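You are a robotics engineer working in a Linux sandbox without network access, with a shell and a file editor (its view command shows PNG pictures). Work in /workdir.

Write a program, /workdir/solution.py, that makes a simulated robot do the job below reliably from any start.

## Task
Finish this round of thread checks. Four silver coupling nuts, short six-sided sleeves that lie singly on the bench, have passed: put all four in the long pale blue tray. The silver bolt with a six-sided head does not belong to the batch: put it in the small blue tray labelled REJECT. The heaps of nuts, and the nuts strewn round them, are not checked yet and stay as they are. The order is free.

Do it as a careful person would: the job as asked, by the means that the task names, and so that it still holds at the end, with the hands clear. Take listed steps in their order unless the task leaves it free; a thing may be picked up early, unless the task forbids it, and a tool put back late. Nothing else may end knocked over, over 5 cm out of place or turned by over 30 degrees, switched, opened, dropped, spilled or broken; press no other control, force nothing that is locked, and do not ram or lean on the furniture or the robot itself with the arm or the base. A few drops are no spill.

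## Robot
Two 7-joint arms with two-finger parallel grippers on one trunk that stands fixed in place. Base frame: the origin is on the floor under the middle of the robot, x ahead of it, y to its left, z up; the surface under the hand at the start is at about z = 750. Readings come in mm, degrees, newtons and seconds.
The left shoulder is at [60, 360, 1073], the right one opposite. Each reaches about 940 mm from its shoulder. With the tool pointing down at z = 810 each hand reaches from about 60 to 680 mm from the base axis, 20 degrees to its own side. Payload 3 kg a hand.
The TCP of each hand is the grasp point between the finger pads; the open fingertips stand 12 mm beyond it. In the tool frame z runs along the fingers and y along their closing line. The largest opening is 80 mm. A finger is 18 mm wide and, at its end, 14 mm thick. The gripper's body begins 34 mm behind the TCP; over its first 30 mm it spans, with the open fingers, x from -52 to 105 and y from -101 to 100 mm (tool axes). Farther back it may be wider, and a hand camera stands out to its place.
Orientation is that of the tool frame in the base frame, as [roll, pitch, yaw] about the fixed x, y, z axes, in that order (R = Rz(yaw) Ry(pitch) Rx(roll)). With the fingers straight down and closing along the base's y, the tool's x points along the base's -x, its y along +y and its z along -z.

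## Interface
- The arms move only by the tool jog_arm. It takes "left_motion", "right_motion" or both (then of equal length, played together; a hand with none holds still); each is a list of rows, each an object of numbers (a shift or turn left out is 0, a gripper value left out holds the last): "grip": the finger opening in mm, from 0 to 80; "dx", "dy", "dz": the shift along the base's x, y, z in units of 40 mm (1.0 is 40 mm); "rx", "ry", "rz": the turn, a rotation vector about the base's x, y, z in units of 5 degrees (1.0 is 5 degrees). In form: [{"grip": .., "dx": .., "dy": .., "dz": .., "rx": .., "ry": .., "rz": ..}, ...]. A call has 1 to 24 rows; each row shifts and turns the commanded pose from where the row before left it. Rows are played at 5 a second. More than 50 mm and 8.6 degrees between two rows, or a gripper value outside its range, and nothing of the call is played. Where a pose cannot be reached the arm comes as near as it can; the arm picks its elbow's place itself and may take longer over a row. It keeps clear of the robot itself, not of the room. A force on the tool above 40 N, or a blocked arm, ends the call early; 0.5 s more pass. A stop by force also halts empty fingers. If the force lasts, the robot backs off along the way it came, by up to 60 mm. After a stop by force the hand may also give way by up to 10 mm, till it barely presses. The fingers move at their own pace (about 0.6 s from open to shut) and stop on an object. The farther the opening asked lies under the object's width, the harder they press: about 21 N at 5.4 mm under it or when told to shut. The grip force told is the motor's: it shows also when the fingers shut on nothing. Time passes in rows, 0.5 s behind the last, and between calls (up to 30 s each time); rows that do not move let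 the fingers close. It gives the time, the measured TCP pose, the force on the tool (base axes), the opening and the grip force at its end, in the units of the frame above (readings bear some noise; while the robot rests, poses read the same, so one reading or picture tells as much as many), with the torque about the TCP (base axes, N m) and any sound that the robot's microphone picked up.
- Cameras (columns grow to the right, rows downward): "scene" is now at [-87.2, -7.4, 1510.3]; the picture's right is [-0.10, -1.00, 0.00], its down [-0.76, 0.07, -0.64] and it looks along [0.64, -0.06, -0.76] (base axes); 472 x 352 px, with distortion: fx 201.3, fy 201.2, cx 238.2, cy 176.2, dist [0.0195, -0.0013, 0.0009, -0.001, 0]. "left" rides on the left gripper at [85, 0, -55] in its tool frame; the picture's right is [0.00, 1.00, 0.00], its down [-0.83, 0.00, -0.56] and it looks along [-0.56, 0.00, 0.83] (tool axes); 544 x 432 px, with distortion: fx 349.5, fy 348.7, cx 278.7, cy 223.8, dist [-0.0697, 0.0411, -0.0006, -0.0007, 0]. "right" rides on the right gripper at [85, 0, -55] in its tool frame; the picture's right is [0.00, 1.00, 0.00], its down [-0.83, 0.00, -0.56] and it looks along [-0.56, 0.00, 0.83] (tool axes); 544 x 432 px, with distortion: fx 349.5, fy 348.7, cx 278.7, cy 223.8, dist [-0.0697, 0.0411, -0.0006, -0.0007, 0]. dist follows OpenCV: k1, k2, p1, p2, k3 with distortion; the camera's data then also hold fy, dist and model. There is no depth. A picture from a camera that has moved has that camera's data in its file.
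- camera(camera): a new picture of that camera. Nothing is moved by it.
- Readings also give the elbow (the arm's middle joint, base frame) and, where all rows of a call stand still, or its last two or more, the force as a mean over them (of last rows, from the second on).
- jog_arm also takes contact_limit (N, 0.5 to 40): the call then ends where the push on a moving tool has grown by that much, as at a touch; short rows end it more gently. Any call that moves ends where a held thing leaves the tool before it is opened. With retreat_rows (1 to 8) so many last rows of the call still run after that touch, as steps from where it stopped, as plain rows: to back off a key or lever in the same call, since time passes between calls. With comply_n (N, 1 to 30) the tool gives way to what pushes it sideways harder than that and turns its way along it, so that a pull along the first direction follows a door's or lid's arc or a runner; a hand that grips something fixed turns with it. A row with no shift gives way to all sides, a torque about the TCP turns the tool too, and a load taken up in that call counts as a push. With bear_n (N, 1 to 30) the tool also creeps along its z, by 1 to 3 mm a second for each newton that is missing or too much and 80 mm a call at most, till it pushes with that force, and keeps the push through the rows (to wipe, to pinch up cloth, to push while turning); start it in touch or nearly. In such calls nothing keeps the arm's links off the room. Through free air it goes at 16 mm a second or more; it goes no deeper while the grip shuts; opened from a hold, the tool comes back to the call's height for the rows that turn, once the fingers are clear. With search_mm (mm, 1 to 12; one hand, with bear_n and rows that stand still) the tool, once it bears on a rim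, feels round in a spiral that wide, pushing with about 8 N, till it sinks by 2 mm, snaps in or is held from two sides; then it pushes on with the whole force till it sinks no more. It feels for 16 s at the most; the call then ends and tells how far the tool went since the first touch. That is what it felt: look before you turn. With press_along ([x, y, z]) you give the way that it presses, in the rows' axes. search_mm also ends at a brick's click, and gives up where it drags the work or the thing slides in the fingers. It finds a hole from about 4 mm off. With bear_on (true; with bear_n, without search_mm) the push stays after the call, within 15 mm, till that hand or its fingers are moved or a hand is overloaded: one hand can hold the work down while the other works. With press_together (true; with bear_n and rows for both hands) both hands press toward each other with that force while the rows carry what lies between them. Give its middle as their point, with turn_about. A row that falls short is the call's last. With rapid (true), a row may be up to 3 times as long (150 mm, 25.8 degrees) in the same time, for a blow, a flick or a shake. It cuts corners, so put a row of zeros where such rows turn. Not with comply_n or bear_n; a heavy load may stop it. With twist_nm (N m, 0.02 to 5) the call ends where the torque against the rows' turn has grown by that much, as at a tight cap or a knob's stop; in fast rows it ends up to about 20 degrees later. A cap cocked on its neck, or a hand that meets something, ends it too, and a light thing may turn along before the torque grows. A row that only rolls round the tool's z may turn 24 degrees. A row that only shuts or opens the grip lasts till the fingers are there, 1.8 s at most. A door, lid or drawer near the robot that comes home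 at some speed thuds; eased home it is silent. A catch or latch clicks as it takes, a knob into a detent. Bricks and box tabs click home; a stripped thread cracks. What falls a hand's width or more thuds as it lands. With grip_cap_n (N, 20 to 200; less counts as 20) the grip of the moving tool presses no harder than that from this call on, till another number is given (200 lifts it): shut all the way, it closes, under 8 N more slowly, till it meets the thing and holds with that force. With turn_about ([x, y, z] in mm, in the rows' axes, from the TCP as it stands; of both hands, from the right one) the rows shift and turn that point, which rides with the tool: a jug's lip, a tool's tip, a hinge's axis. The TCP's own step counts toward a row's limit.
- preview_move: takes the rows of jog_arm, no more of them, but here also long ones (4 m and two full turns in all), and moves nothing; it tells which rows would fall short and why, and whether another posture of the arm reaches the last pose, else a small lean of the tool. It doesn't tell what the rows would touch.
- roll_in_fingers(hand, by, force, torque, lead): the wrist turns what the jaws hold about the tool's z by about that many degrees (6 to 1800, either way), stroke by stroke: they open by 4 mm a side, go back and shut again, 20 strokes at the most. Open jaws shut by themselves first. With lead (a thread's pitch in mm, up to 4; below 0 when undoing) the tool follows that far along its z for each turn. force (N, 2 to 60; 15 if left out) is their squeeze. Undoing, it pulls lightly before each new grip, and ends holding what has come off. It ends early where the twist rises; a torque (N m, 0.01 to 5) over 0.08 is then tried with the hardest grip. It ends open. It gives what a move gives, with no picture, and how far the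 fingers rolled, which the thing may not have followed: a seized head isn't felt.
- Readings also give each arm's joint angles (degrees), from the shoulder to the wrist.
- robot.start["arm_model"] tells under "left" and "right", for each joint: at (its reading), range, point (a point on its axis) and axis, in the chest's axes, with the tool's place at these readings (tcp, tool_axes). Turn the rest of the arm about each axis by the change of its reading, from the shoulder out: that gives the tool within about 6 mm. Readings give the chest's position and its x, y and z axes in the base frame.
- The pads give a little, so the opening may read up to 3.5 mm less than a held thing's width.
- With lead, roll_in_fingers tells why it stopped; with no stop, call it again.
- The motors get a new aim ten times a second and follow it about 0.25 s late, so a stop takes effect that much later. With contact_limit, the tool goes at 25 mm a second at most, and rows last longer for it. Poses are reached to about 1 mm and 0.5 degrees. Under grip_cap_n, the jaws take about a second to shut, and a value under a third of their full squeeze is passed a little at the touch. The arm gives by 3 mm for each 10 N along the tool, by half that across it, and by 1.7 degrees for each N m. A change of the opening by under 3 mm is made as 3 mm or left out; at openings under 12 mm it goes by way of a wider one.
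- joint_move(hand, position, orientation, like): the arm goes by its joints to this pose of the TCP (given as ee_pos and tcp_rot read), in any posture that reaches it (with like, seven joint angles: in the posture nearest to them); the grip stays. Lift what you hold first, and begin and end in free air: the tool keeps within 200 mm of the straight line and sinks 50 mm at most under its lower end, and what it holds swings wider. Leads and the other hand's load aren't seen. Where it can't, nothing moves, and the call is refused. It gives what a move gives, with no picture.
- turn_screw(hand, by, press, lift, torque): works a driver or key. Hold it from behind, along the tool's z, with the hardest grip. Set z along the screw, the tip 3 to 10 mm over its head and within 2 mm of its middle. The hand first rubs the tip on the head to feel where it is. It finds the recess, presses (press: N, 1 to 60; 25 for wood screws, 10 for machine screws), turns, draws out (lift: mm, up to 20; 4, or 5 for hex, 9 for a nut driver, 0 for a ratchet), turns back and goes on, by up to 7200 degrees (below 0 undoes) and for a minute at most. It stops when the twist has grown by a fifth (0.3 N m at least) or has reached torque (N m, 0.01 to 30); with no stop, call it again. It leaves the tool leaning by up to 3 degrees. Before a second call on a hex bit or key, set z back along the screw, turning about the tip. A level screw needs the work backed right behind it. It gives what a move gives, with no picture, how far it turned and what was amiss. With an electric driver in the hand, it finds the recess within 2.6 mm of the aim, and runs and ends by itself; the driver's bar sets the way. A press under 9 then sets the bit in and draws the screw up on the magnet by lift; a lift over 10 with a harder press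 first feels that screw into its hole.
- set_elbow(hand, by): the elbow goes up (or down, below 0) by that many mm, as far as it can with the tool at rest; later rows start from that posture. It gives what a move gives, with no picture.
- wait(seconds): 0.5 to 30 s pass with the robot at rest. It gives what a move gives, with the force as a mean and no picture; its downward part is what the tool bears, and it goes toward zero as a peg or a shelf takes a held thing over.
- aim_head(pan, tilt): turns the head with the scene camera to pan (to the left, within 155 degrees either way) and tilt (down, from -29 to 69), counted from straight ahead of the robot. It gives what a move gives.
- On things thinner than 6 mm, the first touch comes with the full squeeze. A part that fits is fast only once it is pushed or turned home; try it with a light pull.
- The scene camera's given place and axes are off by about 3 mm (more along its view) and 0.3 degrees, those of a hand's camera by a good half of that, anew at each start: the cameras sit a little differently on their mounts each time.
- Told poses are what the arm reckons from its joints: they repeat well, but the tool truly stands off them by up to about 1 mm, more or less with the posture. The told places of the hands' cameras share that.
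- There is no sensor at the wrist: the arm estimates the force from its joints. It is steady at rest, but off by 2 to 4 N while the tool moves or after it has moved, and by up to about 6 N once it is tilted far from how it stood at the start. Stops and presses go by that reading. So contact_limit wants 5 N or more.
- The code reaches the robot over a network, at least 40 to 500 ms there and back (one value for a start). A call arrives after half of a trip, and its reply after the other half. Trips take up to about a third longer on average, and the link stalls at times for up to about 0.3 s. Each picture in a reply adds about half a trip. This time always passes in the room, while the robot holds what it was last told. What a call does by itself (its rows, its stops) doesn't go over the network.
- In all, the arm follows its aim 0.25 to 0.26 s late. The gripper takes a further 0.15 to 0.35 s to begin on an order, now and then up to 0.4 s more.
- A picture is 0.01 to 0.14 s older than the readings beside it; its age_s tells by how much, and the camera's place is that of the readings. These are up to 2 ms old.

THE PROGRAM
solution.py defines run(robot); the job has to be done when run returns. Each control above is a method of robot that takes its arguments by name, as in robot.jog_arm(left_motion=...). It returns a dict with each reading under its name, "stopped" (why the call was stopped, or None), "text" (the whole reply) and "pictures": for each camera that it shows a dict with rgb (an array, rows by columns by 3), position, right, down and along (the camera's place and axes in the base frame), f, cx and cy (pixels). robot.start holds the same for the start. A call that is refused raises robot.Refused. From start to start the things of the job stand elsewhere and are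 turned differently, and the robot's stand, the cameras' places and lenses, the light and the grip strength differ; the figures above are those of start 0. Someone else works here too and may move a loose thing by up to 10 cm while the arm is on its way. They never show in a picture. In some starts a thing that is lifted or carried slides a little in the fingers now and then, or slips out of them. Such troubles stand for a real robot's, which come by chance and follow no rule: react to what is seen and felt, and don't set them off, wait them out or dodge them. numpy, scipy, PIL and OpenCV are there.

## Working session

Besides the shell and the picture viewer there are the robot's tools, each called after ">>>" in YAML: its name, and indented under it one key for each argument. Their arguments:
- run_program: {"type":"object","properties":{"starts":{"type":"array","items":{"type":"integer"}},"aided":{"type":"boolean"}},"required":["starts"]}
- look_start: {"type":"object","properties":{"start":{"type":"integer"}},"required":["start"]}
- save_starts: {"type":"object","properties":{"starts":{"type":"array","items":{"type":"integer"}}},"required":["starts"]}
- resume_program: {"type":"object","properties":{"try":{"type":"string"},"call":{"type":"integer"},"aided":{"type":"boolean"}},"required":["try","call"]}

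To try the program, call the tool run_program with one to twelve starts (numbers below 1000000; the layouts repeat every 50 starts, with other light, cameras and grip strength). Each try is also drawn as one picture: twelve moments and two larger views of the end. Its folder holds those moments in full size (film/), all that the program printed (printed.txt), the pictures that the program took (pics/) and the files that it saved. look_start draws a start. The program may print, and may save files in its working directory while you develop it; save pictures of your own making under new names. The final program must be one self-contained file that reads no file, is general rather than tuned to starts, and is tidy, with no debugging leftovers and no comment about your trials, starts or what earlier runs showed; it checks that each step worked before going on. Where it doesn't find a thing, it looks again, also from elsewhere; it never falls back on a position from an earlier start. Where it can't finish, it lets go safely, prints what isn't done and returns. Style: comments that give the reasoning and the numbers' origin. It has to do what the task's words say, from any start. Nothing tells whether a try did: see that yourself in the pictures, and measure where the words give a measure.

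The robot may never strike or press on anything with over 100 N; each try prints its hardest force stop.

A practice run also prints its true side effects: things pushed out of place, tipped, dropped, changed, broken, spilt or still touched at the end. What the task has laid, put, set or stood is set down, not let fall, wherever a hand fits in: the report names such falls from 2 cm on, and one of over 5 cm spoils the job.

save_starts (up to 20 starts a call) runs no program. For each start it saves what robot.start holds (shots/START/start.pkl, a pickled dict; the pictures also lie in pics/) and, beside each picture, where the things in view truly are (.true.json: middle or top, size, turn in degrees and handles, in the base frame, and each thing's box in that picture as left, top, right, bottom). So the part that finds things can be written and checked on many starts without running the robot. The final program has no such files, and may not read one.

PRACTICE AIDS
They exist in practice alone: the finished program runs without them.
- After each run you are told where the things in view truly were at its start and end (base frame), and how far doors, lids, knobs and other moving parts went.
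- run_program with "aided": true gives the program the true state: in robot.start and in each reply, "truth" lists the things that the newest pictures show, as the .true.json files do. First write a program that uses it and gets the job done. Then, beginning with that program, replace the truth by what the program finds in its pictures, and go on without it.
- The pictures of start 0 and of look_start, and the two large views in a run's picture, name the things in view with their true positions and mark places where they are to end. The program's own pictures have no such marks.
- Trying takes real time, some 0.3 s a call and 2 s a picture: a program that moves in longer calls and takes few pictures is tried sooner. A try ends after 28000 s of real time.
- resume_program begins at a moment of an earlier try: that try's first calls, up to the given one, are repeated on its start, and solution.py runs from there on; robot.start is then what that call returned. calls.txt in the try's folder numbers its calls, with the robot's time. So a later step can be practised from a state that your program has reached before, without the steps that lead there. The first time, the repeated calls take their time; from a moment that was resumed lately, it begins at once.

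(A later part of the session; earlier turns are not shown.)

>>> run_program:
  starts: [0,1,2,4,5,6,7,8,9,10,11,12]
  aided: true

```text
start 0: the program ran to its end; ended at 150 s after 104 calls; force stops 1, the hardest at 40 N; side effects: none; picture: runs/005_start0/film.png
truly, at the start (base frame, mm): coupling nut middle [520.0, -50.0, 754.0], turned -90.0 degrees; pale blue tray middle [362.0, -365.0, 770.0], turned -90.0 degrees; coupling nut middle [500.0, 70.0, 754.0], turned 10.0 degrees; reject tray middle [670.0, 371.0, 772.0], turned 82.0 degrees; shallow parts tray middle [605.0, -372.0, 775.0], turned 9.0 degrees; thread gauge middle [418.0, 350.0, 754.0], turned -90.0 degrees; wide clear plastic bag middle [750.0, -20.0, 835.0]; wide black foam block middle [750.0, -20.0, 819.0], turned -82.0 degrees; black fabric pouch middle [703.0, -568.0, 838.0]
truly, at the end (base frame, mm): coupling nut middle [362.0, -384.0, 758.0], turned -90.0 degrees; pale blue tray middle [362.0, -365.0, 770.0], turned -90.0 degrees; coupling nut middle [363.0, -348.0, 758.0], turned -90.0 degrees; coupling nut middle [363.0, -311.0, 758.0], turned 90.0 degrees; coupling nut middle [363.0, -418.0, 758.0], turned 90.0 degrees; 30 mm hex bolt middle [670.0, 373.0, 757.0], turned -178.0 degrees; reject tray middle [670.0, 371.0, 772.0], turned 81.0 degrees; thread gauge middle [418.0, 350.0, 754.0], turned -90.0 degrees; shallow parts tray middle [605.0, -372.0, 775.0], turned 9.0 degrees
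nuts [[380.0, -100.0, 754.0], [520.0, -50.0, 754.0], [400.0, 10.0, 754.0], [500.0, 70.0, 754.0]] bolt [363.0, 129.0, 754.0] rej [670.0, 371.0, 772.0] pale [362.0, -365.0, 770.0]
30 mm hex bolt touch 762.2 width 4.9 21.3
  set down at [670.9 370.9 766.2] 4.6 stopped in row 16 (left hand): the force on the tool changed by as muc
coupling nut touch 762.6 width 9.5 47.8
  set down at [ 362.1 -415.9  770.2] 8.4 stopped in row 9 (right hand): the force on the tool changed by as muc
coupling nut touch 762.4 width 9.5 74.6
  set down at [ 362.1 -381.3  769.4] 8.4 stopped in row 11 (right hand): the force on the tool changed by as mu
coupling nut touch 762.3 width 9.5 102.5
  set down at [ 362.3 -348.   765.8] 9.5 stopped in row 14 (right hand): the force on the tool changed by as mu
coupling nut touch 762.6 width 9.5 128.9
  set down at [ 362.8 -313.6  768.5] 8.4 stopped in row 11 (right hand): the force on the tool changed by as mu

start 1: the program ran to its end; ended at 158 s after 104 calls; force stops 0; side effects: none; picture: runs/005_start1/film.png
truly, at the start (base frame, mm): coupling nut middle [470.0, 50.0, 754.0], turned -90.0 degrees; pale blue tray middle [312.0, -265.0, 770.0], turned -90.0 degrees; coupling nut middle [450.0, 170.0, 754.0], turned 10.0 degrees; reject tray middle [631.0, 411.0, 772.0], turned -178.0 degrees; thread gauge middle [368.0, 450.0, 754.0], turned -90.0 degrees; wide clear plastic bag middle [700.0, 80.0, 835.0]; wide black foam block middle [700.0, 80.0, 819.0], turned -82.0 degrees; shallow parts tray middle [555.0, -272.0, 775.0], turned 9.0 degrees
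truly, at the end (base frame, mm): coupling nut middle [312.0, -282.0, 758.0], turned -90.0 degrees; pale blue tray middle [312.0, -265.0, 770.0], turned -90.0 degrees; coupling nut middle [312.0, -248.0, 758.0], turned -90.0 degrees; coupling nut middle [313.0, -211.0, 758.0], turned 91.0 degrees; coupling nut middle [313.0, -314.0, 758.0], turned 90.0 degrees; 30 mm hex bolt middle [632.0, 411.0, 757.0], turned -92.0 degrees; reject tray middle [631.0, 411.0, 772.0], turned -178.0 degrees; thread gauge middle [368.0, 450.0, 754.0], turned -90.0 degrees; shallow parts tray middle [555.0, -272.0, 775.0], turned 9.0 degrees
nuts [[330.0, 0.0, 754.0], [470.0, 50.0, 754.0], [350.0, 110.0, 754.0], [450.0, 170.0, 754.0]] bolt [313.0, 229.0, 754.0] rej [631.0, 411.0, 772.0] pale [312.0, -265.0, 770.0]
30 mm hex bolt touch 762.3 width 4.5 23.7
  set down at [631.8 410.7 765.5] 4.5 stopped in row 14 (left hand): the force on the tool changed by as muc
coupling nut touch 762.3 width 9.1 50.8
  set down at [ 312.6 -315.9  767. ] 8.3 stopped in row 12 (right hand): the force on the tool changed by as mu
coupling nut touch 762.1 width 9.2 80.4
  set down at [ 312.2 -281.6  765.7] 9.2 stopped in row 14 (right hand): the force on the tool changed by as mu
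coupling nut touch 762.3 width 9.2 107.6
  set down at [ 312.1 -248.2  765.6] 9.2 stopped in row 14 (right hand): the force on the tool changed by as mu
coupling nut touch 762.3 width 9.2 136.7
  set down at [ 311.6 -213.5  767.3] 8.1 stopped in row 12 (right hand): the force on the tool changed by as mu

start 2: the program ran to its end; ended at 142 s after 105 calls; force stops 0; side effects: none; picture: runs/005_start2/film.png
truly, at the start (base frame, mm): pale blue tray middle [312.0, -315.0, 770.0], turned -90.0 degrees; coupling nut middle [450.0, 120.0, 754.0], turned 10.0 degrees; reject tray middle [540.0, 465.0, 772.0], turned -165.0 degrees; wide clear plastic bag middle [700.0, 30.0, 835.0]; wide black foam block middle [700.0, 30.0, 819.0], turned -82.0 degrees; thread gauge middle [368.0, 400.0, 754.0], turned -90.0 degrees; shallow parts tray middle [555.0, -322.0, 775.0], turned 9.0 degrees; narrow clear plastic bag middle [817.0, -470.0, 868.0]
truly, at the end (base frame, mm): coupling nut middle [313.0, -335.0, 758.0], turned -90.0 degrees; pale blue tray middle [312.0, -321.0, 770.0], turned -90.0 degrees; coupling nut middle [313.0, -301.0, 758.0], turned -90.0 degrees; coupling nut middle [313.0, -266.0, 758.0], turned 90.0 degrees; coupling nut middle [313.0, -370.0, 758.0], turned 90.0 degrees; 30 mm hex bolt middle [541.0, 470.0, 757.0], turned -93.0 degrees; reject tray middle [540.0, 470.0, 772.0], turned -165.0 degrees; thread gauge middle [368.0, 400.0, 754.0], turned -90.0 degrees; shallow parts tray middle [555.0, -322.0, 775.0], turned 9.0 degrees
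nuts [[330.0, -50.0, 754.0], [470.0, 0.0, 754.0], [350.0, 60.0, 754.0], [450.0, 120.0, 754.0]] bolt [313.0, 179.0, 754.0] rej [540.0, 465.0, 772.0] pale [312.0, -315.0, 770.0]
30 mm hex bolt touch 762.2 width 4.5 23.1
  set down at [540.7 465.2 765.6] 4.5 stopped in row 13 (left hand): the force on the tool changed by as muc
coupling nut touch 762.1 width 9.1 47.1
  set down at [ 312.7 -365.8  765.6] 9.1 stopped in row 15 (right hand): the force on the tool changed by as mu
  move right [ 312. -315.  900.] -> [314.1, -359.0, 829.5] [-179.9, -0.3, -179.8] None 80.0 64.2 head pan, tilt: [-5.0, 63.8]
coupling nut touch 762.2 width 9.1 74.1
TRAY MOVED [312.0, -315.0, 770.0] [312.0, -321.0, 770.0] -90.0
  set down at [ 312.4 -337.9  767.9] 8.2 stopped in row 12 (right hand): the force on the tool changed by as mu
  move right [ 312. -321.  900.] -> [313.9, -334.9, 832.0] [-179.9, -0.2, 179.7] None 80.0 88.6 head pan, tilt: [-5.0, 63.8]
coupling nut touch 762.4 width 9.1 98.3
  set down at [ 312.5 -303.9  767.6] 8.0 stopped in row 12 (right hand): the force on the tool changed by as mu
  move right [ 312. -321.  900.] -> [313.3, -310.9, 855.6] [179.9, -0.4, -179.7] None 79.6 111.4 head pan, tilt: [-5.0, 63.8]
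coupling nut touch 762.2 width 9.1 121.9
  set down at [ 312.6 -270.3  767.7] 8.2 stopped in row 13 (right hand): the force on the tool changed by as mu
  move right [ 312. -321.  900.] -> [313.2, -306.1, 876.7] [-179.9, -0.1, 179.7] None 79.5 136.2 head pan, tilt: [-5.0, 63.8]

start 4: the program ran to its end; ended at 158 s after 104 calls; force stops 0; side effects: none; picture: runs/005_start4/film.png
truly, at the start (base frame, mm): coupling nut middle [570.0, 50.0, 754.0], turned -90.0 degrees; pale blue tray middle [412.0, -265.0, 770.0], turned -90.0 degrees; coupling nut middle [450.0, 110.0, 754.0], turned -50.0 degrees; coupling nut middle [550.0, 170.0, 754.0], turned 10.0 degrees; coupling nut middle [430.0, 0.0, 754.0], turned 50.0 degrees; 30 mm hex bolt middle [413.0, 229.0, 754.0], turned -90.0 degrees; reject tray middle [618.0, 384.0, 772.0], turned 146.0 degrees; thread gauge middle [469.0, 450.0, 754.0], turned -90.0 degrees; shallow parts tray middle [655.0, -272.0, 775.0], turned 9.0 degrees; wide clear plastic bag middle [800.0, 80.0, 835.0]
truly, at the end (base frame, mm): coupling nut middle [413.0, -281.0, 758.0], turned -90.0 degrees; pale blue tray middle [412.0, -265.0, 770.0], turned -90.0 degrees; coupling nut middle [413.0, -247.0, 758.0], turned -90.0 degrees; coupling nut middle [413.0, -213.0, 758.0], turned 90.0 degrees; coupling nut middle [413.0, -316.0, 758.0], turned 90.0 degrees; 30 mm hex bolt middle [618.0, 384.0, 757.0], turned -92.0 degrees; reject tray middle [618.0, 384.0, 772.0], turned 146.0 degrees; thread gauge middle [469.0, 450.0, 754.0], turned -90.0 degrees; shallow parts tray middle [655.0, -272.0, 775.0], turned 9.0 degrees
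nuts [[430.0, 0.0, 754.0], [570.0, 50.0, 754.0], [450.0, 110.0, 754.0], [550.0, 170.0, 754.0]] bolt [413.0, 229.0, 754.0] rej [618.0, 384.0, 772.0] pale [412.0, -265.0, 770.0]
30 mm hex bolt touch 762.2 width 4.5 23.8
  set down at [618.4 384.  765.7] 4.5 stopped in row 13 (left hand): the force on the tool changed by as muc
coupling nut touch 762.3 width 9.2 50.7
  set down at [ 412.8 -316.   765.8] 9.2 stopped in row 13 (right hand): the force on the tool changed by as mu
coupling nut touch 761.9 width 9.2 77.4
  set down at [ 412.8 -281.8  765.4] 9.2 stopped in row 14 (right hand): the force on the tool changed by as mu
coupling nut touch 761.8 width 9.2 104.5
  set down at [ 412.9 -247.6  765.5] 9.2 stopped in row 14 (right hand): the force on the tool changed by as mu
coupling nut touch 762.3 width 9.2 133.8
  set down at [ 411.6 -213.8  765.4] 9.2 stopped in row 13 (right hand): the force on the tool changed by as mu

start 5: the program ran to its end; ended at 141 s after 104 calls; force stops 0; side effects: none; picture: runs/005_start5/film.png
truly, at the start (base frame, mm): coupling nut middle [520.0, 0.0, 754.0], turned -90.0 degrees; pale blue tray middle [362.0, -315.0, 770.0], turned -90.0 degrees; reject tray middle [617.0, 469.0, 772.0], turned -11.0 degrees; shallow parts tray middle [605.0, -322.0, 775.0], turned 9.0 degrees; thread gauge middle [419.0, 400.0, 754.0], turned -90.0 degrees; wide clear plastic bag middle [750.0, 30.0, 835.0]; wide black foam block middle [750.0, 30.0, 819.0], turned -82.0 degrees; black fabric pouch middle [703.0, -518.0, 838.0]
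truly, at the end (base frame, mm): coupling nut middle [362.0, -332.0, 758.0], turned -90.0 degrees; pale blue tray middle [362.0, -315.0, 770.0], turned -90.0 degrees; coupling nut middle [362.0, -300.0, 758.0], turned -89.0 degrees; coupling nut middle [362.0, -264.0, 758.0], turned 90.0 degrees; coupling nut middle [364.0, -363.0, 758.0], turned 90.0 degrees; 30 mm hex bolt middle [617.0, 469.0, 757.0], turned -92.0 degrees; reject tray middle [618.0, 469.0, 772.0], turned -11.0 degrees; thread gauge middle [419.0, 400.0, 754.0], turned -90.0 degrees; shallow parts tray middle [605.0, -322.0, 775.0], turned 9.0 degrees
nuts [[380.0, -50.0, 754.0], [520.0, 0.0, 754.0], [400.0, 60.0, 754.0], [500.0, 120.0, 754.0]] bolt [363.0, 179.0, 754.0] rej [617.0, 469.0, 772.0] pale [362.0, -315.0, 770.0]
30 mm hex bolt touch 762.4 width 4.5 21.4
  set down at [617.6 469.1 765.6] 4.5 stopped in row 16 (left hand): the force on the tool changed by as muc
coupling nut touch 762.4 width 9.1 46.6
  set down at [ 362.7 -365.9  767.3] 8.4 stopped in row 13 (right hand): the force on the tool changed by as mu
coupling nut touch 762.4 width 9.1 70.4
  set down at [ 361.8 -332.8  765.7] 9.1 stopped in row 14 (right hand): the force on the tool changed by as mu
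coupling nut touch 762.8 width 9.1 95.4
  set down at [ 362.2 -297.9  768.9] 8.0 stopped in row 10 (right hand): the force on the tool changed by as mu
coupling nut touch 763.1 width 9.1 120.8
  set down at [ 362.2 -263.8  765.8] 9.1 stopped in row 13 (right hand): the force on the tool changed by as mu

start 6: the program ran to its end; ended at 156 s after 104 calls; force stops 0; side effects: none; picture: runs/005_start6/film.png
truly, at the start (base frame, mm): coupling nut middle [570.0, 0.0, 754.0], turned -90.0 degrees; pale blue tray middle [412.0, -315.0, 770.0], turned -90.0 degrees; coupling nut middle [450.0, 60.0, 754.0], turned -50.0 degrees; coupling nut middle [550.0, 120.0, 754.0], turned 10.0 degrees; coupling nut middle [430.0, -50.0, 754.0], turned 50.0 degrees; 30 mm hex bolt middle [413.0, 179.0, 754.0], turned -90.0 degrees; reject tray middle [578.0, 269.0, 772.0], turned 120.0 degrees; shallow parts tray middle [655.0, -322.0, 775.0], turned 9.0 degrees; thread gauge middle [469.0, 400.0, 754.0], turned -90.0 degrees; wide clear plastic bag middle [800.0, 30.0, 835.0]; wide black foam block middle [800.0, 30.0, 819.0], turned -82.0 degrees
truly, at the end (base frame, mm): coupling nut middle [413.0, -331.0, 758.0], turned -90.0 degrees; pale blue tray middle [412.0, -316.0, 770.0], turned -90.0 degrees; coupling nut middle [412.0, -298.0, 758.0], turned -90.0 degrees; coupling nut middle [412.0, -263.0, 758.0], turned 90.0 degrees; coupling nut middle [413.0, -366.0, 758.0], turned 90.0 degrees; 30 mm hex bolt middle [579.0, 269.0, 757.0], turned -92.0 degrees; reject tray middle [578.0, 269.0, 772.0], turned 120.0 degrees; thread gauge middle [469.0, 400.0, 754.0], turned -90.0 degrees
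nuts [[430.0, -50.0, 754.0], [570.0, 0.0, 754.0], [450.0, 60.0, 754.0], [550.0, 120.0, 754.0]] bolt [413.0, 179.0, 754.0] rej [578.0, 269.0, 772.0] pale [412.0, -315.0, 770.0]
30 mm hex bolt touch 762.5 width 4.3 22.9
  set down at [578.4 268.9 765.8] 4.3 stopped in row 13 (left hand): the force on the tool changed by as muc
coupling nut touch 762.7 width 9.1 50.0
  set down at [ 412.2 -365.4  766.4] 9.1 stopped in row 12 (right hand): the force on the tool changed by as mu
coupling nut touch 762.7 width 9.0 77.2
  set down at [ 412.1 -331.8  766.3] 9.0 stopped in row 13 (right hand): the force on the tool changed by as mu
coupling nut touch 762.5 width 9.1 104.7
  set down at [ 411.7 -297.3  765.9] 9.1 stopped in row 13 (right hand): the force on the tool changed by as mu
coupling nut touch 762.9 width 9.0 132.6
  set down at [ 412.1 -264.4  765.8] 9.0 stopped in row 14 (right hand): the force on the tool changed by as mu

start 7: the program ran to its end; ended at 153 s after 104 calls; force stops 0; side effects: none; picture: runs/005_start7/film.png
truly, at the start (base frame, mm): coupling nut middle [570.0, 0.0, 754.0], turned -90.0 degrees; pale blue tray middle [412.0, -315.0, 770.0], turned -90.0 degrees; coupling nut middle [450.0, 60.0, 754.0], turned -50.0 degrees; coupling nut middle [550.0, 120.0, 754.0], turned 10.0 degrees; coupling nut middle [430.0, -50.0, 754.0], turned 50.0 degrees; reject tray middle [670.0, 370.0, 772.0], turned -3.0 degrees; thread gauge middle [469.0, 400.0, 754.0], turned -90.0 degrees; shallow parts tray middle [655.0, -322.0, 775.0], turned 9.0 degrees
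truly, at the end (base frame, mm): coupling nut middle [413.0, -332.0, 758.0], turned -90.0 degrees; pale blue tray middle [412.0, -315.0, 770.0], turned -90.0 degrees; coupling nut middle [412.0, -296.0, 758.0], turned -91.0 degrees; coupling nut middle [413.0, -261.0, 758.0], turned 90.0 degrees; coupling nut middle [413.0, -367.0, 758.0], turned 90.0 degrees; 30 mm hex bolt middle [669.0, 371.0, 757.0], turned -92.0 degrees; reject tray middle [670.0, 370.0, 772.0], turned -3.0 degrees; thread gauge middle [469.0, 400.0, 754.0], turned -90.0 degrees
nuts [[430.0, -50.0, 754.0], [570.0, 0.0, 754.0], [450.0, 60.0, 754.0], [550.0, 120.0, 754.0]] bolt [413.0, 179.0, 754.0] rej [670.0, 370.0, 772.0] pale [412.0, -315.0, 770.0]
30 mm hex bolt touch 762.6 width 4.6 23.1
  set down at [670.5 370.  766.2] 4.6 stopped in row 13 (left hand): the force on the tool changed by as muc
coupling nut touch 762.2 width 9.1 50.4
  set down at [ 412.5 -366.9  765.5] 9.1 stopped in row 14 (right hand): the force on the tool changed by as mu
coupling nut touch 762.3 width 9.1 77.2
  set down at [ 412.5 -332.1  765.6] 9.1 stopped in row 13 (right hand): the force on the tool changed by as mu
coupling nut touch 762.6 width 9.1 104.2
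  set down at [ 412.3 -298.2  767.4] 8.4 stopped in row 12 (right hand): the force on the tool changed by as mu
coupling nut touch 762.4 width 9.1 131.3
  set down at [ 411.8 -263.5  767.5] 8.4 stopped in row 12 (right hand): the force on the tool changed by as mu

start 8: the program ran to its end; ended at 139 s after 105 calls; force stops 0; side effects: 30 mm hex bolt was let fall 4 cm into its place; picture: runs/005_start8/film.png
truly, at the start (base frame, mm): pale blue tray middle [312.0, -365.0, 770.0], turned -90.0 degrees; reject tray middle [320.0, 226.0, 772.0], turned -95.0 degrees; shallow parts tray middle [555.0, -372.0, 775.0], turned 9.0 degrees; wide clear plastic bag middle [700.0, -20.0, 835.0]; wide black foam block middle [700.0, -20.0, 819.0], turned -82.0 degrees; black fabric pouch middle [653.0, -568.0, 838.0]; narrow clear plastic bag middle [817.0, -520.0, 868.0]; narrow black foam block middle [817.0, -525.0, 849.0], turned -90.0 degrees; thread gauge middle [369.0, 350.0, 754.0], turned -90.0 degrees
truly, at the end (base frame, mm): coupling nut middle [314.0, -382.0, 758.0], turned -90.0 degrees; pale blue tray middle [312.0, -366.0, 770.0], turned -90.0 degrees; coupling nut middle [312.0, -351.0, 758.0], turned -90.0 degrees; coupling nut middle [312.0, -312.0, 758.0], turned 90.0 degrees; coupling nut middle [312.0, -419.0, 758.0], turned 90.0 degrees; 30 mm hex bolt middle [317.0, 235.0, 757.0], turned -94.0 degrees; reject tray middle [320.0, 233.0, 772.0], turned -94.0 degrees; thread gauge middle [369.0, 350.0, 754.0], turned -90.0 degrees; shallow parts tray middle [555.0, -372.0, 775.0], turned 9.0 degrees
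nuts [[330.0, -100.0, 754.0], [470.0, -50.0, 754.0], [350.0, 10.0, 754.0], [450.0, 70.0, 754.0]] bolt [313.0, 129.0, 754.0] rej [320.0, 226.0, 772.0] pale [312.0, -365.0, 770.0]
30 mm hex bolt touch 762.5 width 4.3 21.8
TRAY MOVED [320.0, 226.0, 772.0] [320.0, 233.0, 772.0] -94.0
  move left [320. 233. 780.] -> [319.7, 233.7, 809.8] [-179.8, -0.1, -179.7] None 4.3 27.8 head pan, tilt: [-13.6, 55.6]
  set down at [319.8 233.8 809.8] 4.3 None
coupling nut touch 762.5 width 9.0 46.7
  set down at [ 311.9 -416.5  767.6] 7.8 stopped in row 12 (right hand): the force on the tool changed by as mu
  move right [ 312. -365.  900.] -> [313.0, -403.3, 841.1] [-180.0, 0.1, -179.7] None 80.0 63.0 head pan, tilt: [-13.6, 55.6]
  move right [ 313.  -253.3  900. ] -> [315.1, -393.3, 844.6] [179.9, 0.0, -179.7] None 80.0 63.9 head pan, tilt: [-13.6, 55.6]
coupling nut touch 762.3 width 9.0 72.5
  set down at [ 312.4 -381.6  765.7] 9.0 stopped in row 14 (right hand): the force on the tool changed by as mu
  move right [ 312. -365.  900.] -> [314.0, -379.0, 833.3] [-179.9, -0.3, -179.9] None 79.6 86.2 head pan, tilt: [-13.6, 55.6]
  move right [ 314. -229.  900.] -> [314.9, -367.2, 837.9] [-179.9, -0.3, -179.9] None 79.6 87.1 head pan, tilt: [-13.6, 55.6]
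coupling nut touch 762.5 width 9.0 95.8
  set down at [ 312.4 -348.4  766.4] 8.2 stopped in row 13 (right hand): the force on the tool changed by as mu
  move right [ 312. -365.  900.] -> [313.5, -350.3, 829.0] [179.9, 0.0, -179.9] None 80.0 109.0 head pan, tilt: [-13.6, 55.6]
coupling nut touch 762.6 width 9.0 119.6
  set down at [ 311.6 -313.9  766.5] 8.2 stopped in row 12 (right hand): the force on the tool changed by as mu
  move right [ 312. -365.  900.] -> [313.2, -323.8, 835.7] [-180.0, 0.0, 179.7] None 79.6 133.3 head pan, tilt: [-13.6, 55.6]

start 9: the program ran to its end; ended at 133 s after 104 calls; force stops 0; side effects: none; picture: runs/005_start9/film.png
truly, at the start (base frame, mm): coupling nut middle [520.0, 0.0, 754.0], turned -90.0 degrees; pale blue tray middle [362.0, -315.0, 770.0], turned -90.0 degrees; coupling nut middle [500.0, 120.0, 754.0], turned 10.0 degrees; reject tray middle [402.0, 288.0, 772.0], turned -111.0 degrees; shallow parts tray middle [605.0, -322.0, 775.0], turned 9.0 degrees; thread gauge middle [418.0, 400.0, 754.0], turned -90.0 degrees; wide clear plastic bag middle [750.0, 30.0, 835.0]; wide black foam block middle [750.0, 30.0, 819.0], turned -82.0 degrees; black fabric pouch middle [703.0, -518.0, 838.0]
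truly, at the end (base frame, mm): coupling nut middle [363.0, -333.0, 758.0], turned -90.0 degrees; pale blue tray middle [362.0, -315.0, 770.0], turned -90.0 degrees; coupling nut middle [362.0, -302.0, 758.0], turned -90.0 degrees; coupling nut middle [362.0, -264.0, 758.0], turned 90.0 degrees; coupling nut middle [363.0, -366.0, 758.0], turned 89.0 degrees; 30 mm hex bolt middle [402.0, 288.0, 757.0], turned -92.0 degrees; reject tray middle [402.0, 288.0, 772.0], turned -111.0 degrees; thread gauge middle [418.0, 400.0, 754.0], turned -90.0 degrees; shallow parts tray middle [605.0, -322.0, 775.0], turned 9.0 degrees
nuts [[380.0, -50.0, 754.0], [520.0, 0.0, 754.0], [400.0, 60.0, 754.0], [500.0, 120.0, 754.0]] bolt [363.0, 179.0, 754.0] rej [402.0, 288.0, 772.0] pale [362.0, -315.0, 770.0]
30 mm hex bolt touch 762.6 width 4.8 20.1
  set down at [401.8 288.  765.9] 4.8 stopped in row 12 (left hand): the force on the tool changed by as muc
coupling nut touch 762.3 width 9.4 41.8
  set down at [ 362.6 -365.4  770. ] 8.2 stopped in row 11 (right hand): the force on the tool changed by as mu
coupling nut touch 762.3 width 9.4 64.8
  set down at [ 362.8 -332.2  765.5] 9.4 stopped in row 14 (right hand): the force on the tool changed by as mu
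coupling nut touch 762.4 width 9.4 88.9
  set down at [ 361.5 -298.3  765.7] 9.4 stopped in row 14 (right hand): the force on the tool changed by as mu
coupling nut touch 762.5 width 9.4 113.5
  set down at [ 362.4 -264.   765.7] 9.4 stopped in row 13 (right hand): the force on the tool changed by as mu

start 10: the program ran to its end; ended at 146 s after 105 calls; force stops 0; side effects: none; picture: runs/005_start10/film.png
truly, at the start (base frame, mm): coupling nut middle [520.0, 0.0, 754.0], turned -90.0 degrees; pale blue tray middle [362.0, -315.0, 770.0], turned -90.0 degrees; coupling nut middle [500.0, 120.0, 754.0], turned 10.0 degrees; reject tray middle [683.0, 347.0, 772.0], turned 62.0 degrees; wide clear plastic bag middle [750.0, 30.0, 835.0]; wide black foam block middle [750.0, 30.0, 819.0], turned -82.0 degrees; shallow parts tray middle [605.0, -322.0, 775.0], turned 9.0 degrees; thread gauge middle [418.0, 400.0, 754.0], turned -90.0 degrees
truly, at the end (base frame, mm): coupling nut middle [362.0, -327.0, 758.0], turned -90.0 degrees; pale blue tray middle [362.0, -310.0, 770.0], turned -90.0 degrees; coupling nut middle [362.0, -292.0, 758.0], turned -90.0 degrees; coupling nut middle [363.0, -259.0, 758.0], turned 90.0 degrees; coupling nut middle [364.0, -361.0, 758.0], turned 89.0 degrees; 30 mm hex bolt middle [683.0, 347.0, 757.0], turned -93.0 degrees; reject tray middle [683.0, 347.0, 772.0], turned 62.0 degrees; thread gauge middle [418.0, 400.0, 754.0], turned -90.0 degrees; shallow parts tray middle [605.0, -322.0, 775.0], turned 9.0 degrees
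nuts [[380.0, -50.0, 754.0], [520.0, 0.0, 754.0], [400.0, 60.0, 754.0], [500.0, 120.0, 754.0]] bolt [363.0, 179.0, 754.0] rej [683.0, 347.0, 772.0] pale [362.0, -315.0, 770.0]
30 mm hex bolt touch 762.4 width 4.5 21.8
  set down at [683.3 347.5 765.9] 4.5 stopped in row 15 (left hand): the force on the tool changed by as muc
coupling nut touch 762.4 width 9.1 47.8
  set down at [ 362.1 -365.3  765.6] 9.1 stopped in row 13 (right hand): the force on the tool changed by as mu
coupling nut touch 762.1 width 9.1 72.7
  set down at [ 362.3 -331.7  765.5] 9.1 stopped in row 14 (right hand): the force on the tool changed by as mu
coupling nut touch 762.5 width 9.1 99.0
TRAY MOVED [362.0, -315.0, 770.0] [362.0, -310.0, 770.0] -90.0
  set down at [ 361.8 -293.2  765.8] 9.1 stopped in row 13 (right hand): the force on the tool changed by as mu
coupling nut touch 762.8 width 9.1 125.3
  set down at [ 362.4 -258.7  766. ] 9.1 stopped in row 14 (right hand): the force on the tool changed by as mu

start 11: the program ran to its end; ended at 159 s after 104 calls; force stops 0; side effects: none; picture: runs/005_start11/film.png
truly, at the start (base frame, mm): coupling nut middle [520.0, 0.0, 754.0], turned -90.0 degrees; pale blue tray middle [362.0, -315.0, 770.0], turned -90.0 degrees; coupling nut middle [400.0, 60.0, 754.0], turned -50.0 degrees; coupling nut middle [500.0, 120.0, 754.0], turned 10.0 degrees; 30 mm hex bolt middle [363.0, 179.0, 754.0], turned -90.0 degrees; reject tray middle [675.0, 335.0, 772.0], turned -179.0 degrees; wide clear plastic bag middle [750.0, 30.0, 835.0]; wide black foam block middle [750.0, 30.0, 819.0], turned -82.0 degrees; thread gauge middle [419.0, 400.0, 754.0], turned -90.0 degrees; shallow parts tray middle [605.0, -322.0,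 775.0], turned 9.0 degrees
truly, at the end (base frame, mm): coupling nut middle [362.0, -332.0, 758.0], turned -90.0 degrees; pale blue tray middle [362.0, -319.0, 770.0], turned -90.0 degrees; coupling nut middle [362.0, -298.0, 758.0], turned -90.0 degrees; coupling nut middle [361.0, -265.0, 758.0], turned 90.0 degrees; coupling nut middle [361.0, -369.0, 758.0], turned 91.0 degrees; 30 mm hex bolt middle [676.0, 334.0, 757.0], turned -92.0 degrees; reject tray middle [675.0, 335.0, 772.0], turned -179.0 degrees; thread gauge middle [419.0, 400.0, 754.0], turned -90.0 degrees; shallow parts tray middle [605.0, -322.0, 775.0], turned 9.0 degrees
nuts [[380.0, -50.0, 754.0], [520.0, 0.0, 754.0], [400.0, 60.0, 754.0], [500.0, 120.0, 754.0]] bolt [363.0, 179.0, 754.0] rej [675.0, 335.0, 772.0] pale [362.0, -315.0, 770.0]
30 mm hex bolt touch 762.4 width 4.4 23.8
  set down at [676.4 334.2 765.5] 4.4 stopped in row 16 (left hand): the force on the tool changed by as muc
coupling nut touch 762.3 width 9.1 51.6
  set down at [ 362.1 -366.7  765.8] 9.1 stopped in row 15 (right hand): the force on the tool changed by as mu
coupling nut touch 762.4 width 9.1 79.3
  set down at [ 362.6 -332.2  765.7] 9.1 stopped in row 13 (right hand): the force on the tool changed by as mu
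coupling nut touch 762.3 width 9.1 107.6
  set down at [ 362.1 -297.7  765.8] 9.1 stopped in row 13 (right hand): the force on the tool changed by as mu
coupling nut touch 762.4 width 9.1 135.6
  set down at [ 361.6 -265.2  765.6] 9.1 stopped in row 13 (right hand): the force on the tool changed by as mu

start 12: the program ran to its end; ended at 163 s after 104 calls; force stops 0; side effects: none; picture: runs/005_start12/film.png
truly, at the start (base frame, mm): coupling nut middle [570.0, 0.0, 754.0], turned -90.0 degrees; pale blue tray middle [412.0, -315.0, 770.0], turned -90.0 degrees; coupling nut middle [450.0, 60.0, 754.0], turned -50.0 degrees; coupling nut middle [550.0, 120.0, 754.0], turned 10.0 degrees; reject tray middle [690.0, 321.0, 772.0], turned 74.0 degrees; thread gauge middle [469.0, 400.0, 754.0], turned -90.0 degrees; shallow parts tray middle [655.0, -322.0, 775.0], turned 9.0 degrees; wide clear plastic bag middle [800.0, 30.0, 835.0]; wide black foam block middle [800.0, 30.0, 819.0], turned -82.0 degrees
truly, at the end (base frame, mm): coupling nut middle [413.0, -335.0, 758.0], turned -90.0 degrees; pale blue tray middle [412.0, -318.0, 770.0], turned -90.0 degrees; coupling nut middle [412.0, -301.0, 758.0], turned -91.0 degrees; coupling nut middle [412.0, -266.0, 758.0], turned 89.0 degrees; coupling nut middle [413.0, -369.0, 758.0], turned 90.0 degrees; 30 mm hex bolt middle [690.0, 323.0, 757.0], turned -91.0 degrees; reject tray middle [690.0, 324.0, 772.0], turned 74.0 degrees; thread gauge middle [469.0, 400.0, 754.0], turned -90.0 degrees
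nuts [[430.0, -50.0, 754.0], [570.0, 0.0, 754.0], [450.0, 60.0, 754.0], [550.0, 120.0, 754.0]] bolt [413.0, 179.0, 754.0] rej [690.0, 321.0, 772.0] pale [412.0, -315.0, 770.0]
30 mm hex bolt touch 762.5 width 4.6 24.4
  set down at [690.3 321.  765.8] 4.6 stopped in row 16 (left hand): the force on the tool changed by as muc
coupling nut touch 762.2 width 9.2 53.8
  set down at [ 412.5 -366.1  766.7] 9.2 stopped in row 13 (right hand): the force on the tool changed by as mu
coupling nut touch 762.0 width 9.2 81.2
  set down at [ 412.7 -332.3  765.4] 9.2 stopped in row 13 (right hand): the force on the tool changed by as mu
coupling nut touch 761.9 width 9.2 110.9
  set down at [ 411.5 -297.7  765.5] 9.2 stopped in row 13 (right hand): the force on the tool changed by as mu
coupling nut touch 762.5 width 9.2 139.2
  set down at [ 412.5 -263.8  765.9] 9.2 stopped in row 13 (right hand): the force on the tool changed by as mu
```

```bash
cd /workdir && head -c 1500 runs/005_start0/calls.txt; echo ...; grep -n -i "force" runs/005_start0/calls.txt | cut -c1-220 | head -20; python3 - <<'E'
import pickle
for s in (0,8):
    L=pickle.load(open(f'runs/005_start{s}/log.pkl','rb'))
    for e in L[4:16]:
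        c=e['cam']; st=e['state']
        print(s,e['tag'],c,st[c+'_ee_pos'],st[c+'_width'],st[c+'_joint angles'],[(t['centre'],t['tilt']) for t in e['truth'] if t['name'] in('coupling nut','30 mm hex bolt') and abs(t['centre'][0]-st[c+'_ee_pos'][0])+abs(t['centre'][1]-st[c+'_ee_pos'][1])<15])
E
ls -la --time-style=full-iso runs/005_start{0,12}/log.pkl
```

```text
1 1.8 s jog_arm
2 3.7 s jog_arm
3 4.6 s jog_arm
4 4.8 s camera
5 5.1 s camera
6 6.5 s jog_arm
7 8.4 s jog_arm
8 9.7 s jog_arm
9 9.9 s camera
10 10.1 s camera
11 12.3 s jog_arm
12 15.0 s jog_arm
13 15.2 s camera
14 16.8 s jog_arm
15 19.6 s jog_arm
16 19.8 s camera
17 21.3 s jog_arm
18 22.8 s jog_arm
19 22.9 s camera
20 26.2 s jog_arm
21 26.4 s camera
22 27.8 s jog_arm
23 31.7 s jog_arm
24 33.1 s jog_arm
25 34.4 s jog_arm
26 36.2 s jog_arm
27 36.3 s camera
28 39.1 s jog_arm
29 41.5 s jog_arm
30 41.7 s camera
31 43.3 s jog_arm
32 46.1 s jog_arm
33 46.3 s camera
34 47.8 s jog_arm
35 49.3 s jog_arm
36 49.5 s camera
37 51.7 s jog_arm
38 53.8 s jog_arm
39 54.0 s camera
40 55.3 s jog_arm
41 57.8 s jog_arm
42 59.2 s jog_arm
43 60.5 s jog_arm
44 62.3 s jog_arm
45 62.5 s camera
46 64.1 s jog_arm
47 67.0 s jog_arm
48 67.2 s camera
49 69.7 s jog_arm
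50 72.9 s jog_arm
51 73.1 s camera
52 74.6 s jog_arm
53 76.2 s jog_arm
54 76.4 s camera
55 78.6 s jog_arm
56 81.3 s jog_arm
57 81.5 s camera
58 83.7 s jog_arm
59 86.5 s jog_arm
60 87.9 s jog_arm
61 90.4 s jog_arm
62 92.2 s jog_arm
63 92.4 s camera
64 94.0 s jog_arm
65 96.0 s jog_arm
66 96.2 s camera
67 97.8 s jog_arm
68 100.8 s jog_arm
69 101.0 s camera
70 102.5 s jog_arm
71 104.0 s jog_arm
72 104.2 s camera
73 106.2 s jog_arm
74 108.1 s jog_arm
75 108.2 s camera
76 109.5 s jog_arm
77 113.0 s jog_arm
78 114.4 s jog_arm
79 116.0 s jog_arm
80 117.9 s jog_arm
81 118.0 s camera
82 119.6 s jog_arm
83 122.5 s jog_arm
84 122.7 s camera
85 124.3 s jog...
0 hover left [363.1, 128.8, 850.1] 30.0 [19.9, 0.1, 17.4, 159.8, -0.6, 19.9, 38.0] [([363.0, 129.0, 754.0], 94)]
0 down left [363.0, 128.8, 762.2] 30.0 [26.9, 19.2, 5.9, 155.8, -19.0, 5.7, 51.5] [([363.0, 129.0, 754.0], 94)]
0 held left [363.5, 129.6, 813.8] 4.9 [19.5, 8.0, 15.5, 158.9, -9.7, 13.5, 44.0] [([363.0, 129.0, 807.0], 95)]
0 overtray left [669.0, 370.2, 813.6] 4.6 [-7.2, 32.7, 6.2, 114.0, -6.0, 33.3, 3.0] [([669.0, 370.0, 806.0], 94)]
0 after left [671.4, 370.2, 900.5] 79.9 [-7.3, 23.4, 6.7, 113.5, -4.5, 43.4, 2.2] [([670.0, 373.0, 757.0], 94)]
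0 hover right [379.7, -100.5, 849.2] 29.7 [5.6, 4.9, 32.1, 153.9, -7.0, 22.3, 84.1] [([380.0, -100.0, 754.0], 90)]
0 down right [380.6, -99.9, 762.6] 29.7 [18.9, 22.3, 13.5, 149.6, -31.5, 9.7, 102.7] [([380.0, -100.0, 754.0], 90)]
0 held right [379.9, -100.7, 809.4] 9.5 [10.1, 13.3, 24.8, 152.5, -19.9, 16.6, 93.5] [([380.0, -100.0, 802.0], 90)]
0 overtray right [361.1, -416.0, 810.4] 9.5 [-35.5, 1.1, 23.9, 171.8, -3.6, 7.2, -8.2] [([361.0, -416.0, 799.0], 90)]
0 after right [362.5, -365.1, 900.5] 79.9 [-29.7, -27.7, 37.2, 171.8, 29.4, 34.6, -21.2] []
0 hover right [519.8, -49.4, 850.5] 29.4 [-13.2, 31.2, 46.6, 124.2, -36.5, 39.2, 58.6] [([520.0, -50.0, 754.0], 90)]
0 down right [520.8, -50.6, 762.4] 29.4 [-5.1, 41.9, 35.9, 120.7, -47.2, 32.3, 65.5] [([520.0, -50.0, 754.0], 90)]
8 hover left [312.8, 128.9, 850.0] 29.6 [62.5, -5.5, -21.8, 166.6, -6.4, 18.3, 47.0] [([313.0, 129.0, 754.0], 94)]
8 down left [312.7, 129.8, 762.5] 29.6 [52.4, 16.9, -2.8, 161.7, 29.3, 1.8, 20.6] [([313.0, 129.0, 754.0], 94)]
8 held left [313.5, 127.8, 814.1] 4.3 [69.2, 4.2, -24.3, 165.3, 8.8, 11.1, 35.9] [([314.0, 128.0, 806.0], 95)]
8 overtray left [320.0, 225.4, 814.0] 4.3 [84.2, -2.9, -62.9, 173.6, -19.4, 8.2, 40.4] [([321.0, 226.0, 806.0], 95)]
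8 after left [320.4, 233.5, 900.8] 80.0 [67.8, -38.6, -55.6, 172.1, -48.2, 43.5, 58.0] [([317.0, 235.0, 757.0], 94)]
8 hover right [328.7, -100.6, 850.5] 30.0 [5.2, -1.2, 39.2, 160.7, 1.2, 20.6, 83.3] [([330.0, -100.0, 754.0], 90)]
8 down right [329.8, -98.7, 762.5] 30.0 [33.8, 18.8, 5.4, 156.8, -20.6, 4.8, 99.4] [([330.0, -100.0, 754.0], 90)]
8 held right [330.1, -100.1, 809.3] 9.0 [25.0, 8.4, 16.3, 159.7, -10.7, 12.5, 91.5] [([329.0, -100.0, 802.0], 90)]
8 overtray right [312.1, -416.2, 809.6] 8.2 [96.6, 17.5, -86.3, 173.1, 72.3, 18.4, -61.0] [([312.0, -416.0, 800.0], 90)]
8 after right [313.0, -403.3, 841.1] 80.0 [113.1, 71.9, -87.9, 173.8, 90.2, 71.7, -60.8] []
8 hover right [469.7, -50.3, 850.1] 29.6 [115.8, 78.3, -83.9, 127.7, 84.0, 78.3, -10.4] [([470.0, -50.0, 754.0], 90)]
8 down right [470.7, -49.6, 762.3] 29.6 [112.7, 82.4, -73.5, 125.1, 93.1, 72.0, -11.6] [([470.0, -50.0, 754.0], 90)]
-rw-r--r-- 1 agent agent 9250420 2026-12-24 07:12:05.488730424 +0000 runs/005_start0/log.pkl
-rw-r--r-- 1 agent agent 8182884 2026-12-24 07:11:32.204731919 +0000 runs/005_start12/log.pkl
```

View /workdir/runs/005_start8/film.png

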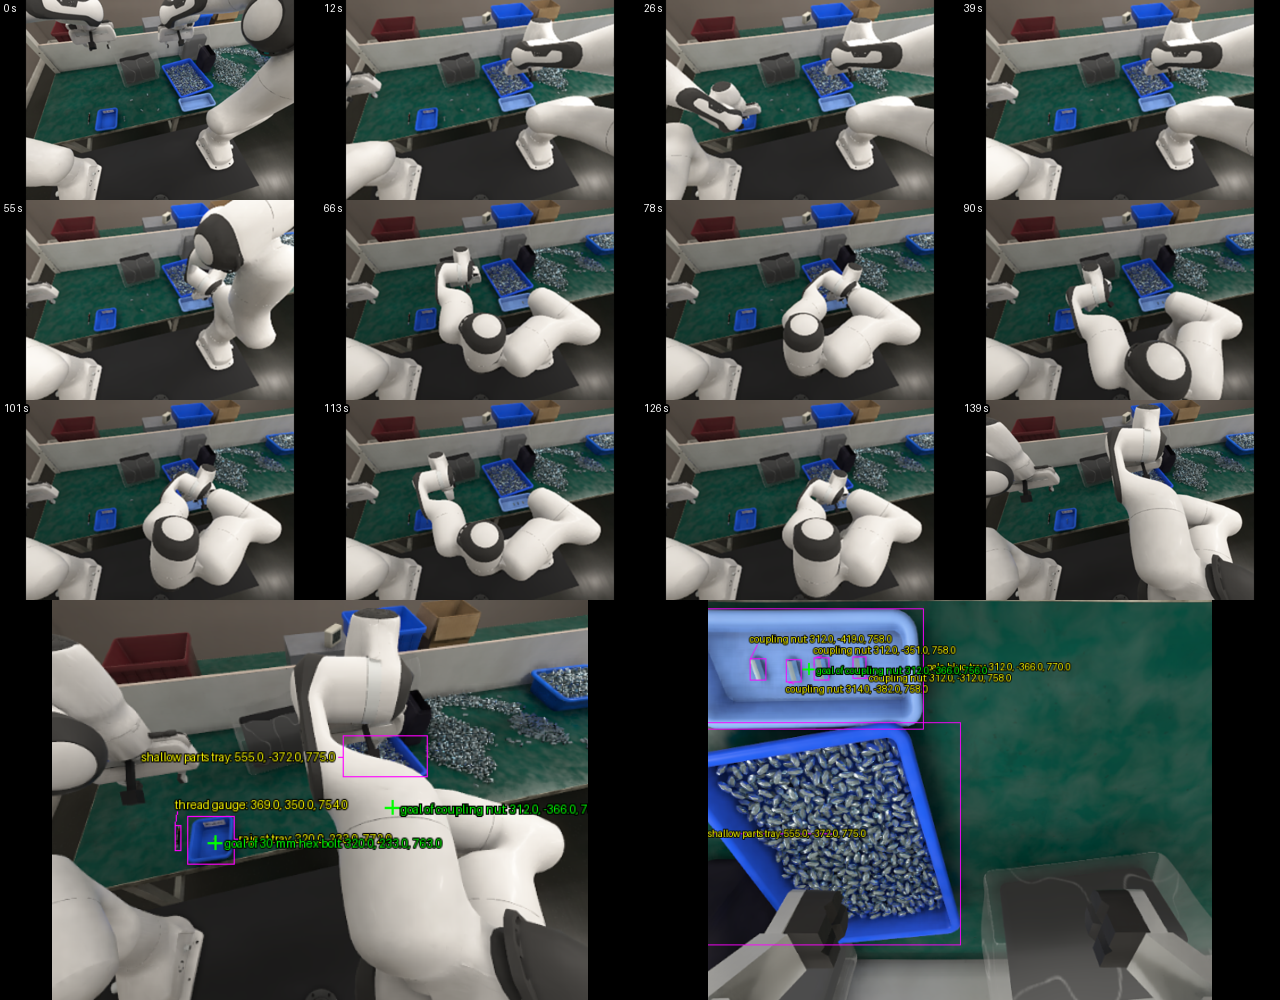

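```bash
cd /workdir && python3 - <<'E'
import pickle,numpy as np
for s in (0,1,2,4,5,6,7,8,9,10,11,12):
    L=pickle.load(open(f'runs/005_start{s}/log.pkl','rb'))
    out=[]
    for e in L:
        if e['tag'] not in('held','overtray'): continue
        c=e['cam']; st=e['state']; p=np.array(st[c+'_ee_pos'])
        for t in e['truth']:
            d=np.array(t['centre'])-p
            if t['name'] in('coupling nut','30 mm hex bolt') and np.linalg.norm(d)<20:
                out.append(f"{'|' if e['tag']=='held' else '>'}{-d[2]:.0f}/{st[c+'_width']}/{t['tilt']}")
    print(s,''.join(out))
for s in (1,5,12):
    L=pickle.load(open(f'runs/005_start{s}/log.pkl','rb'))
    for e in L:
        if e['tag'] in('down','overtray'):
            c=e['cam']; st=e['state']
            print(s,e['tag'][:4],c[0],np.round(st[c+'_ee_pos']).astype(int),round(st[c+'_tcp_rot'][2]%360-180),np.round(st[c+'_joint angles']).astype(int))
E
```

```text
0 |7/4.9/95>8/4.6/94|7/9.5/90>11/9.5/90|8/9.5/90>7/9.5/90|8/9.5/90>8/9.5/90|9/9.5/90>10/8.4/90
1 |8/4.5/93>8/4.5/94|8/9.1/90>9/8.3/90|8/9.2/90>8/9.2/91|8/9.2/91>8/9.2/90|7/9.2/90>9/8.1/89
2 |8/4.5/94>8/4.5/95|8/9.1/90>7/9.1/90|7/9.1/90>8/9.1/90|8/9.1/89>9/8.0/90|8/9.1/90>8/9.1/90
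4 |8/4.5/93>8/4.5/93|8/9.2/90>8/9.2/90|7/9.2/90>8/9.2/90|7/9.2/90>7/9.2/90|8/9.2/90>8/9.2/90
5 |8/4.5/94>8/4.5/95|8/9.1/90>9/8.4/88|7/9.1/90>7/9.1/90|8/9.1/90>11/8.0/90|9/9.1/89>8/9.1/90
6 |8/4.3/94>8/4.3/95|9/9.1/90>9/9.1/90|7/9.0/90>8/9.0/90|8/9.1/90>8/9.1/90|8/9.0/90>8/9.0/90
7 |8/4.6/93>9/4.6/93|7/9.1/90>8/9.1/90|8/9.1/90>8/9.1/90|8/9.1/90>9/8.4/90|7/9.1/90>8/8.4/90
8 |8/4.3/95>8/4.3/95|7/9.0/90>10/8.2/90|8/9.0/90>8/9.0/89|8/9.0/90>8/8.2/90|8/8.2/90>8/8.2/90
9 |8/4.8/93>8/4.8/93|8/9.4/90>11/8.2/90|8/9.4/90>8/9.4/90|8/9.4/90>8/9.4/90|8/9.4/90>8/9.4/90
10 |8/4.5/94>8/4.5/94|8/9.1/90>8/9.1/90|8/9.1/90>8/9.1/90|8/9.1/90>7/9.1/90|8/9.1/90>8/9.1/90
11 |8/4.4/94>8/4.4/94|7/9.1/90>7/9.1/90|8/9.1/90>8/9.1/90|8/9.1/90>8/9.1/90|8/9.1/90>8/9.1/90
12 |8/4.6/95>8/4.6/95|8/9.2/90>9/9.2/90|8/9.2/90>8/9.2/90|8/9.2/90>8/9.2/90|7/9.2/89>8/9.2/90
1 down l [313 228 762] 0 [-63 -41 118 162  96  36 -36]
1 over l [631 412 815] 0 [-125  -56  117  117   66   54  -45]
1 down r [330   0 762] -40 [ 46  24   5 144 -10  12 101]
1 over r [ 312 -316  809] 0 [120  15 -87 174  70  16 -37]
1 down r [470  50 762] 0 [ 93  52 -47 114  59  42   8]
1 over r [ 311 -282  810] 0 [125  14 -86 173  68  15 -29]
1 down r [350 110 762] 40 [ 92  39 -31 122  41  30 -10]
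1 over r [ 312 -248  810] 0 [129   6 -90 174  48   8  -8]
1 down r [451 170 762] -80 [109  85 -74  94  87  73  96]
1 over r [ 312 -214  809] 0 [142  72 -79 166  96  70 -24]
5 down l [364 180 762] 0 [ 23  17   3 161 -21   2  46]
5 over l [618 469 815] 0 [-16  28   5 123  -4  29  -8]
5 down r [380 -49 762] -40 [ 28  24  12 144 -23  13 101]
5 over r [ 361 -366  809] 0 [-20   1  18 173  -3   6   1]
5 down r [520   1 762] 0 [  6  43  31 115 -40  32  64]
5 over r [ 361 -332  809] 0 [-44   1  48 172  -8   7  11]
5 down r [400  60 763] 40 [-84 -43 139 123  54  34 -25]
5 over r [ 363 -297  810] 0 [-80 -15 108 166  57  17 -28]
5 down r [500 120 763] -80 [-83 -70 121  97  70  59  91]
5 over r [ 362 -264  809] 0 [-67 -31 104 163  75  32 -34]
12 down l [414 179 762] 0 [ 21  20   4 154 -12   6  36]
12 over l [691 321 814] 0 [ -1  36   5 108  -4  36   6]
12 down r [430 -50 762] -40 [ 24  28  12 138 -21  16  95]
12 over r [ 411 -366  809] 0 [-23   6  19 164 -11  10   7]
12 down r [571   0 762] 0 [  8  46  28 106 -34  36  57]
12 over r [ 412 -332  809] 0 [-35   8  34 163 -22  12  20]
12 down r [450  59 762] 40 [  5  46  40 116 -51  36  40]
12 over r [ 412 -298  808] 0 [-40  10  42 162 -33  13  34]
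12 down r [550 120 762] -80 [-98 -63 134  89  54  53  96]
12 over r [ 412 -264  810] 0 [-101  -14  126  159   44   18  -16]
```

```bash
cd /workdir && cat > dev/data.py <<'E'
import pickle,cv2,numpy as np,glob
def load(run):
    L=pickle.load(open(run+'/log.pkl','rb'))
    for e in L:
        e['pic']['rgb']=cv2.imdecode(np.frombuffer(e['pic']['rgb'],np.uint8),1)
        e['run']=run
    return L
def mont(ims,cols):
    ims=list(ims)
    while len(ims)%cols: ims.append(np.zeros_like(ims[0]))
    return np.vstack([np.hstack(ims[i:i+cols]) for i in range(0,len(ims),cols)])
def label(im,t):
    im=np.ascontiguousarray(im); cv2.putText(im,str(t),(5,18),0,.55,(0,255,255),2); return im
E
python3 - <<'E'
import sys; sys.path.insert(0,'dev')
from data import *
ims=[]
for i,s in enumerate((0,1,2,4,5,6,7,8,9,10,11,12)):
    L=load(f'runs/005_start{s}')
    ims.append(label(cv2.resize(L[[0,1,2,3][i%4]]['pic']['rgb'][:,:,::-1],None,fx=.8,fy=.8,interpolation=cv2.INTER_AREA),s))
cv2.imwrite('dev/m.png',mont(ims,4))
E
```

```text
(no output)
```

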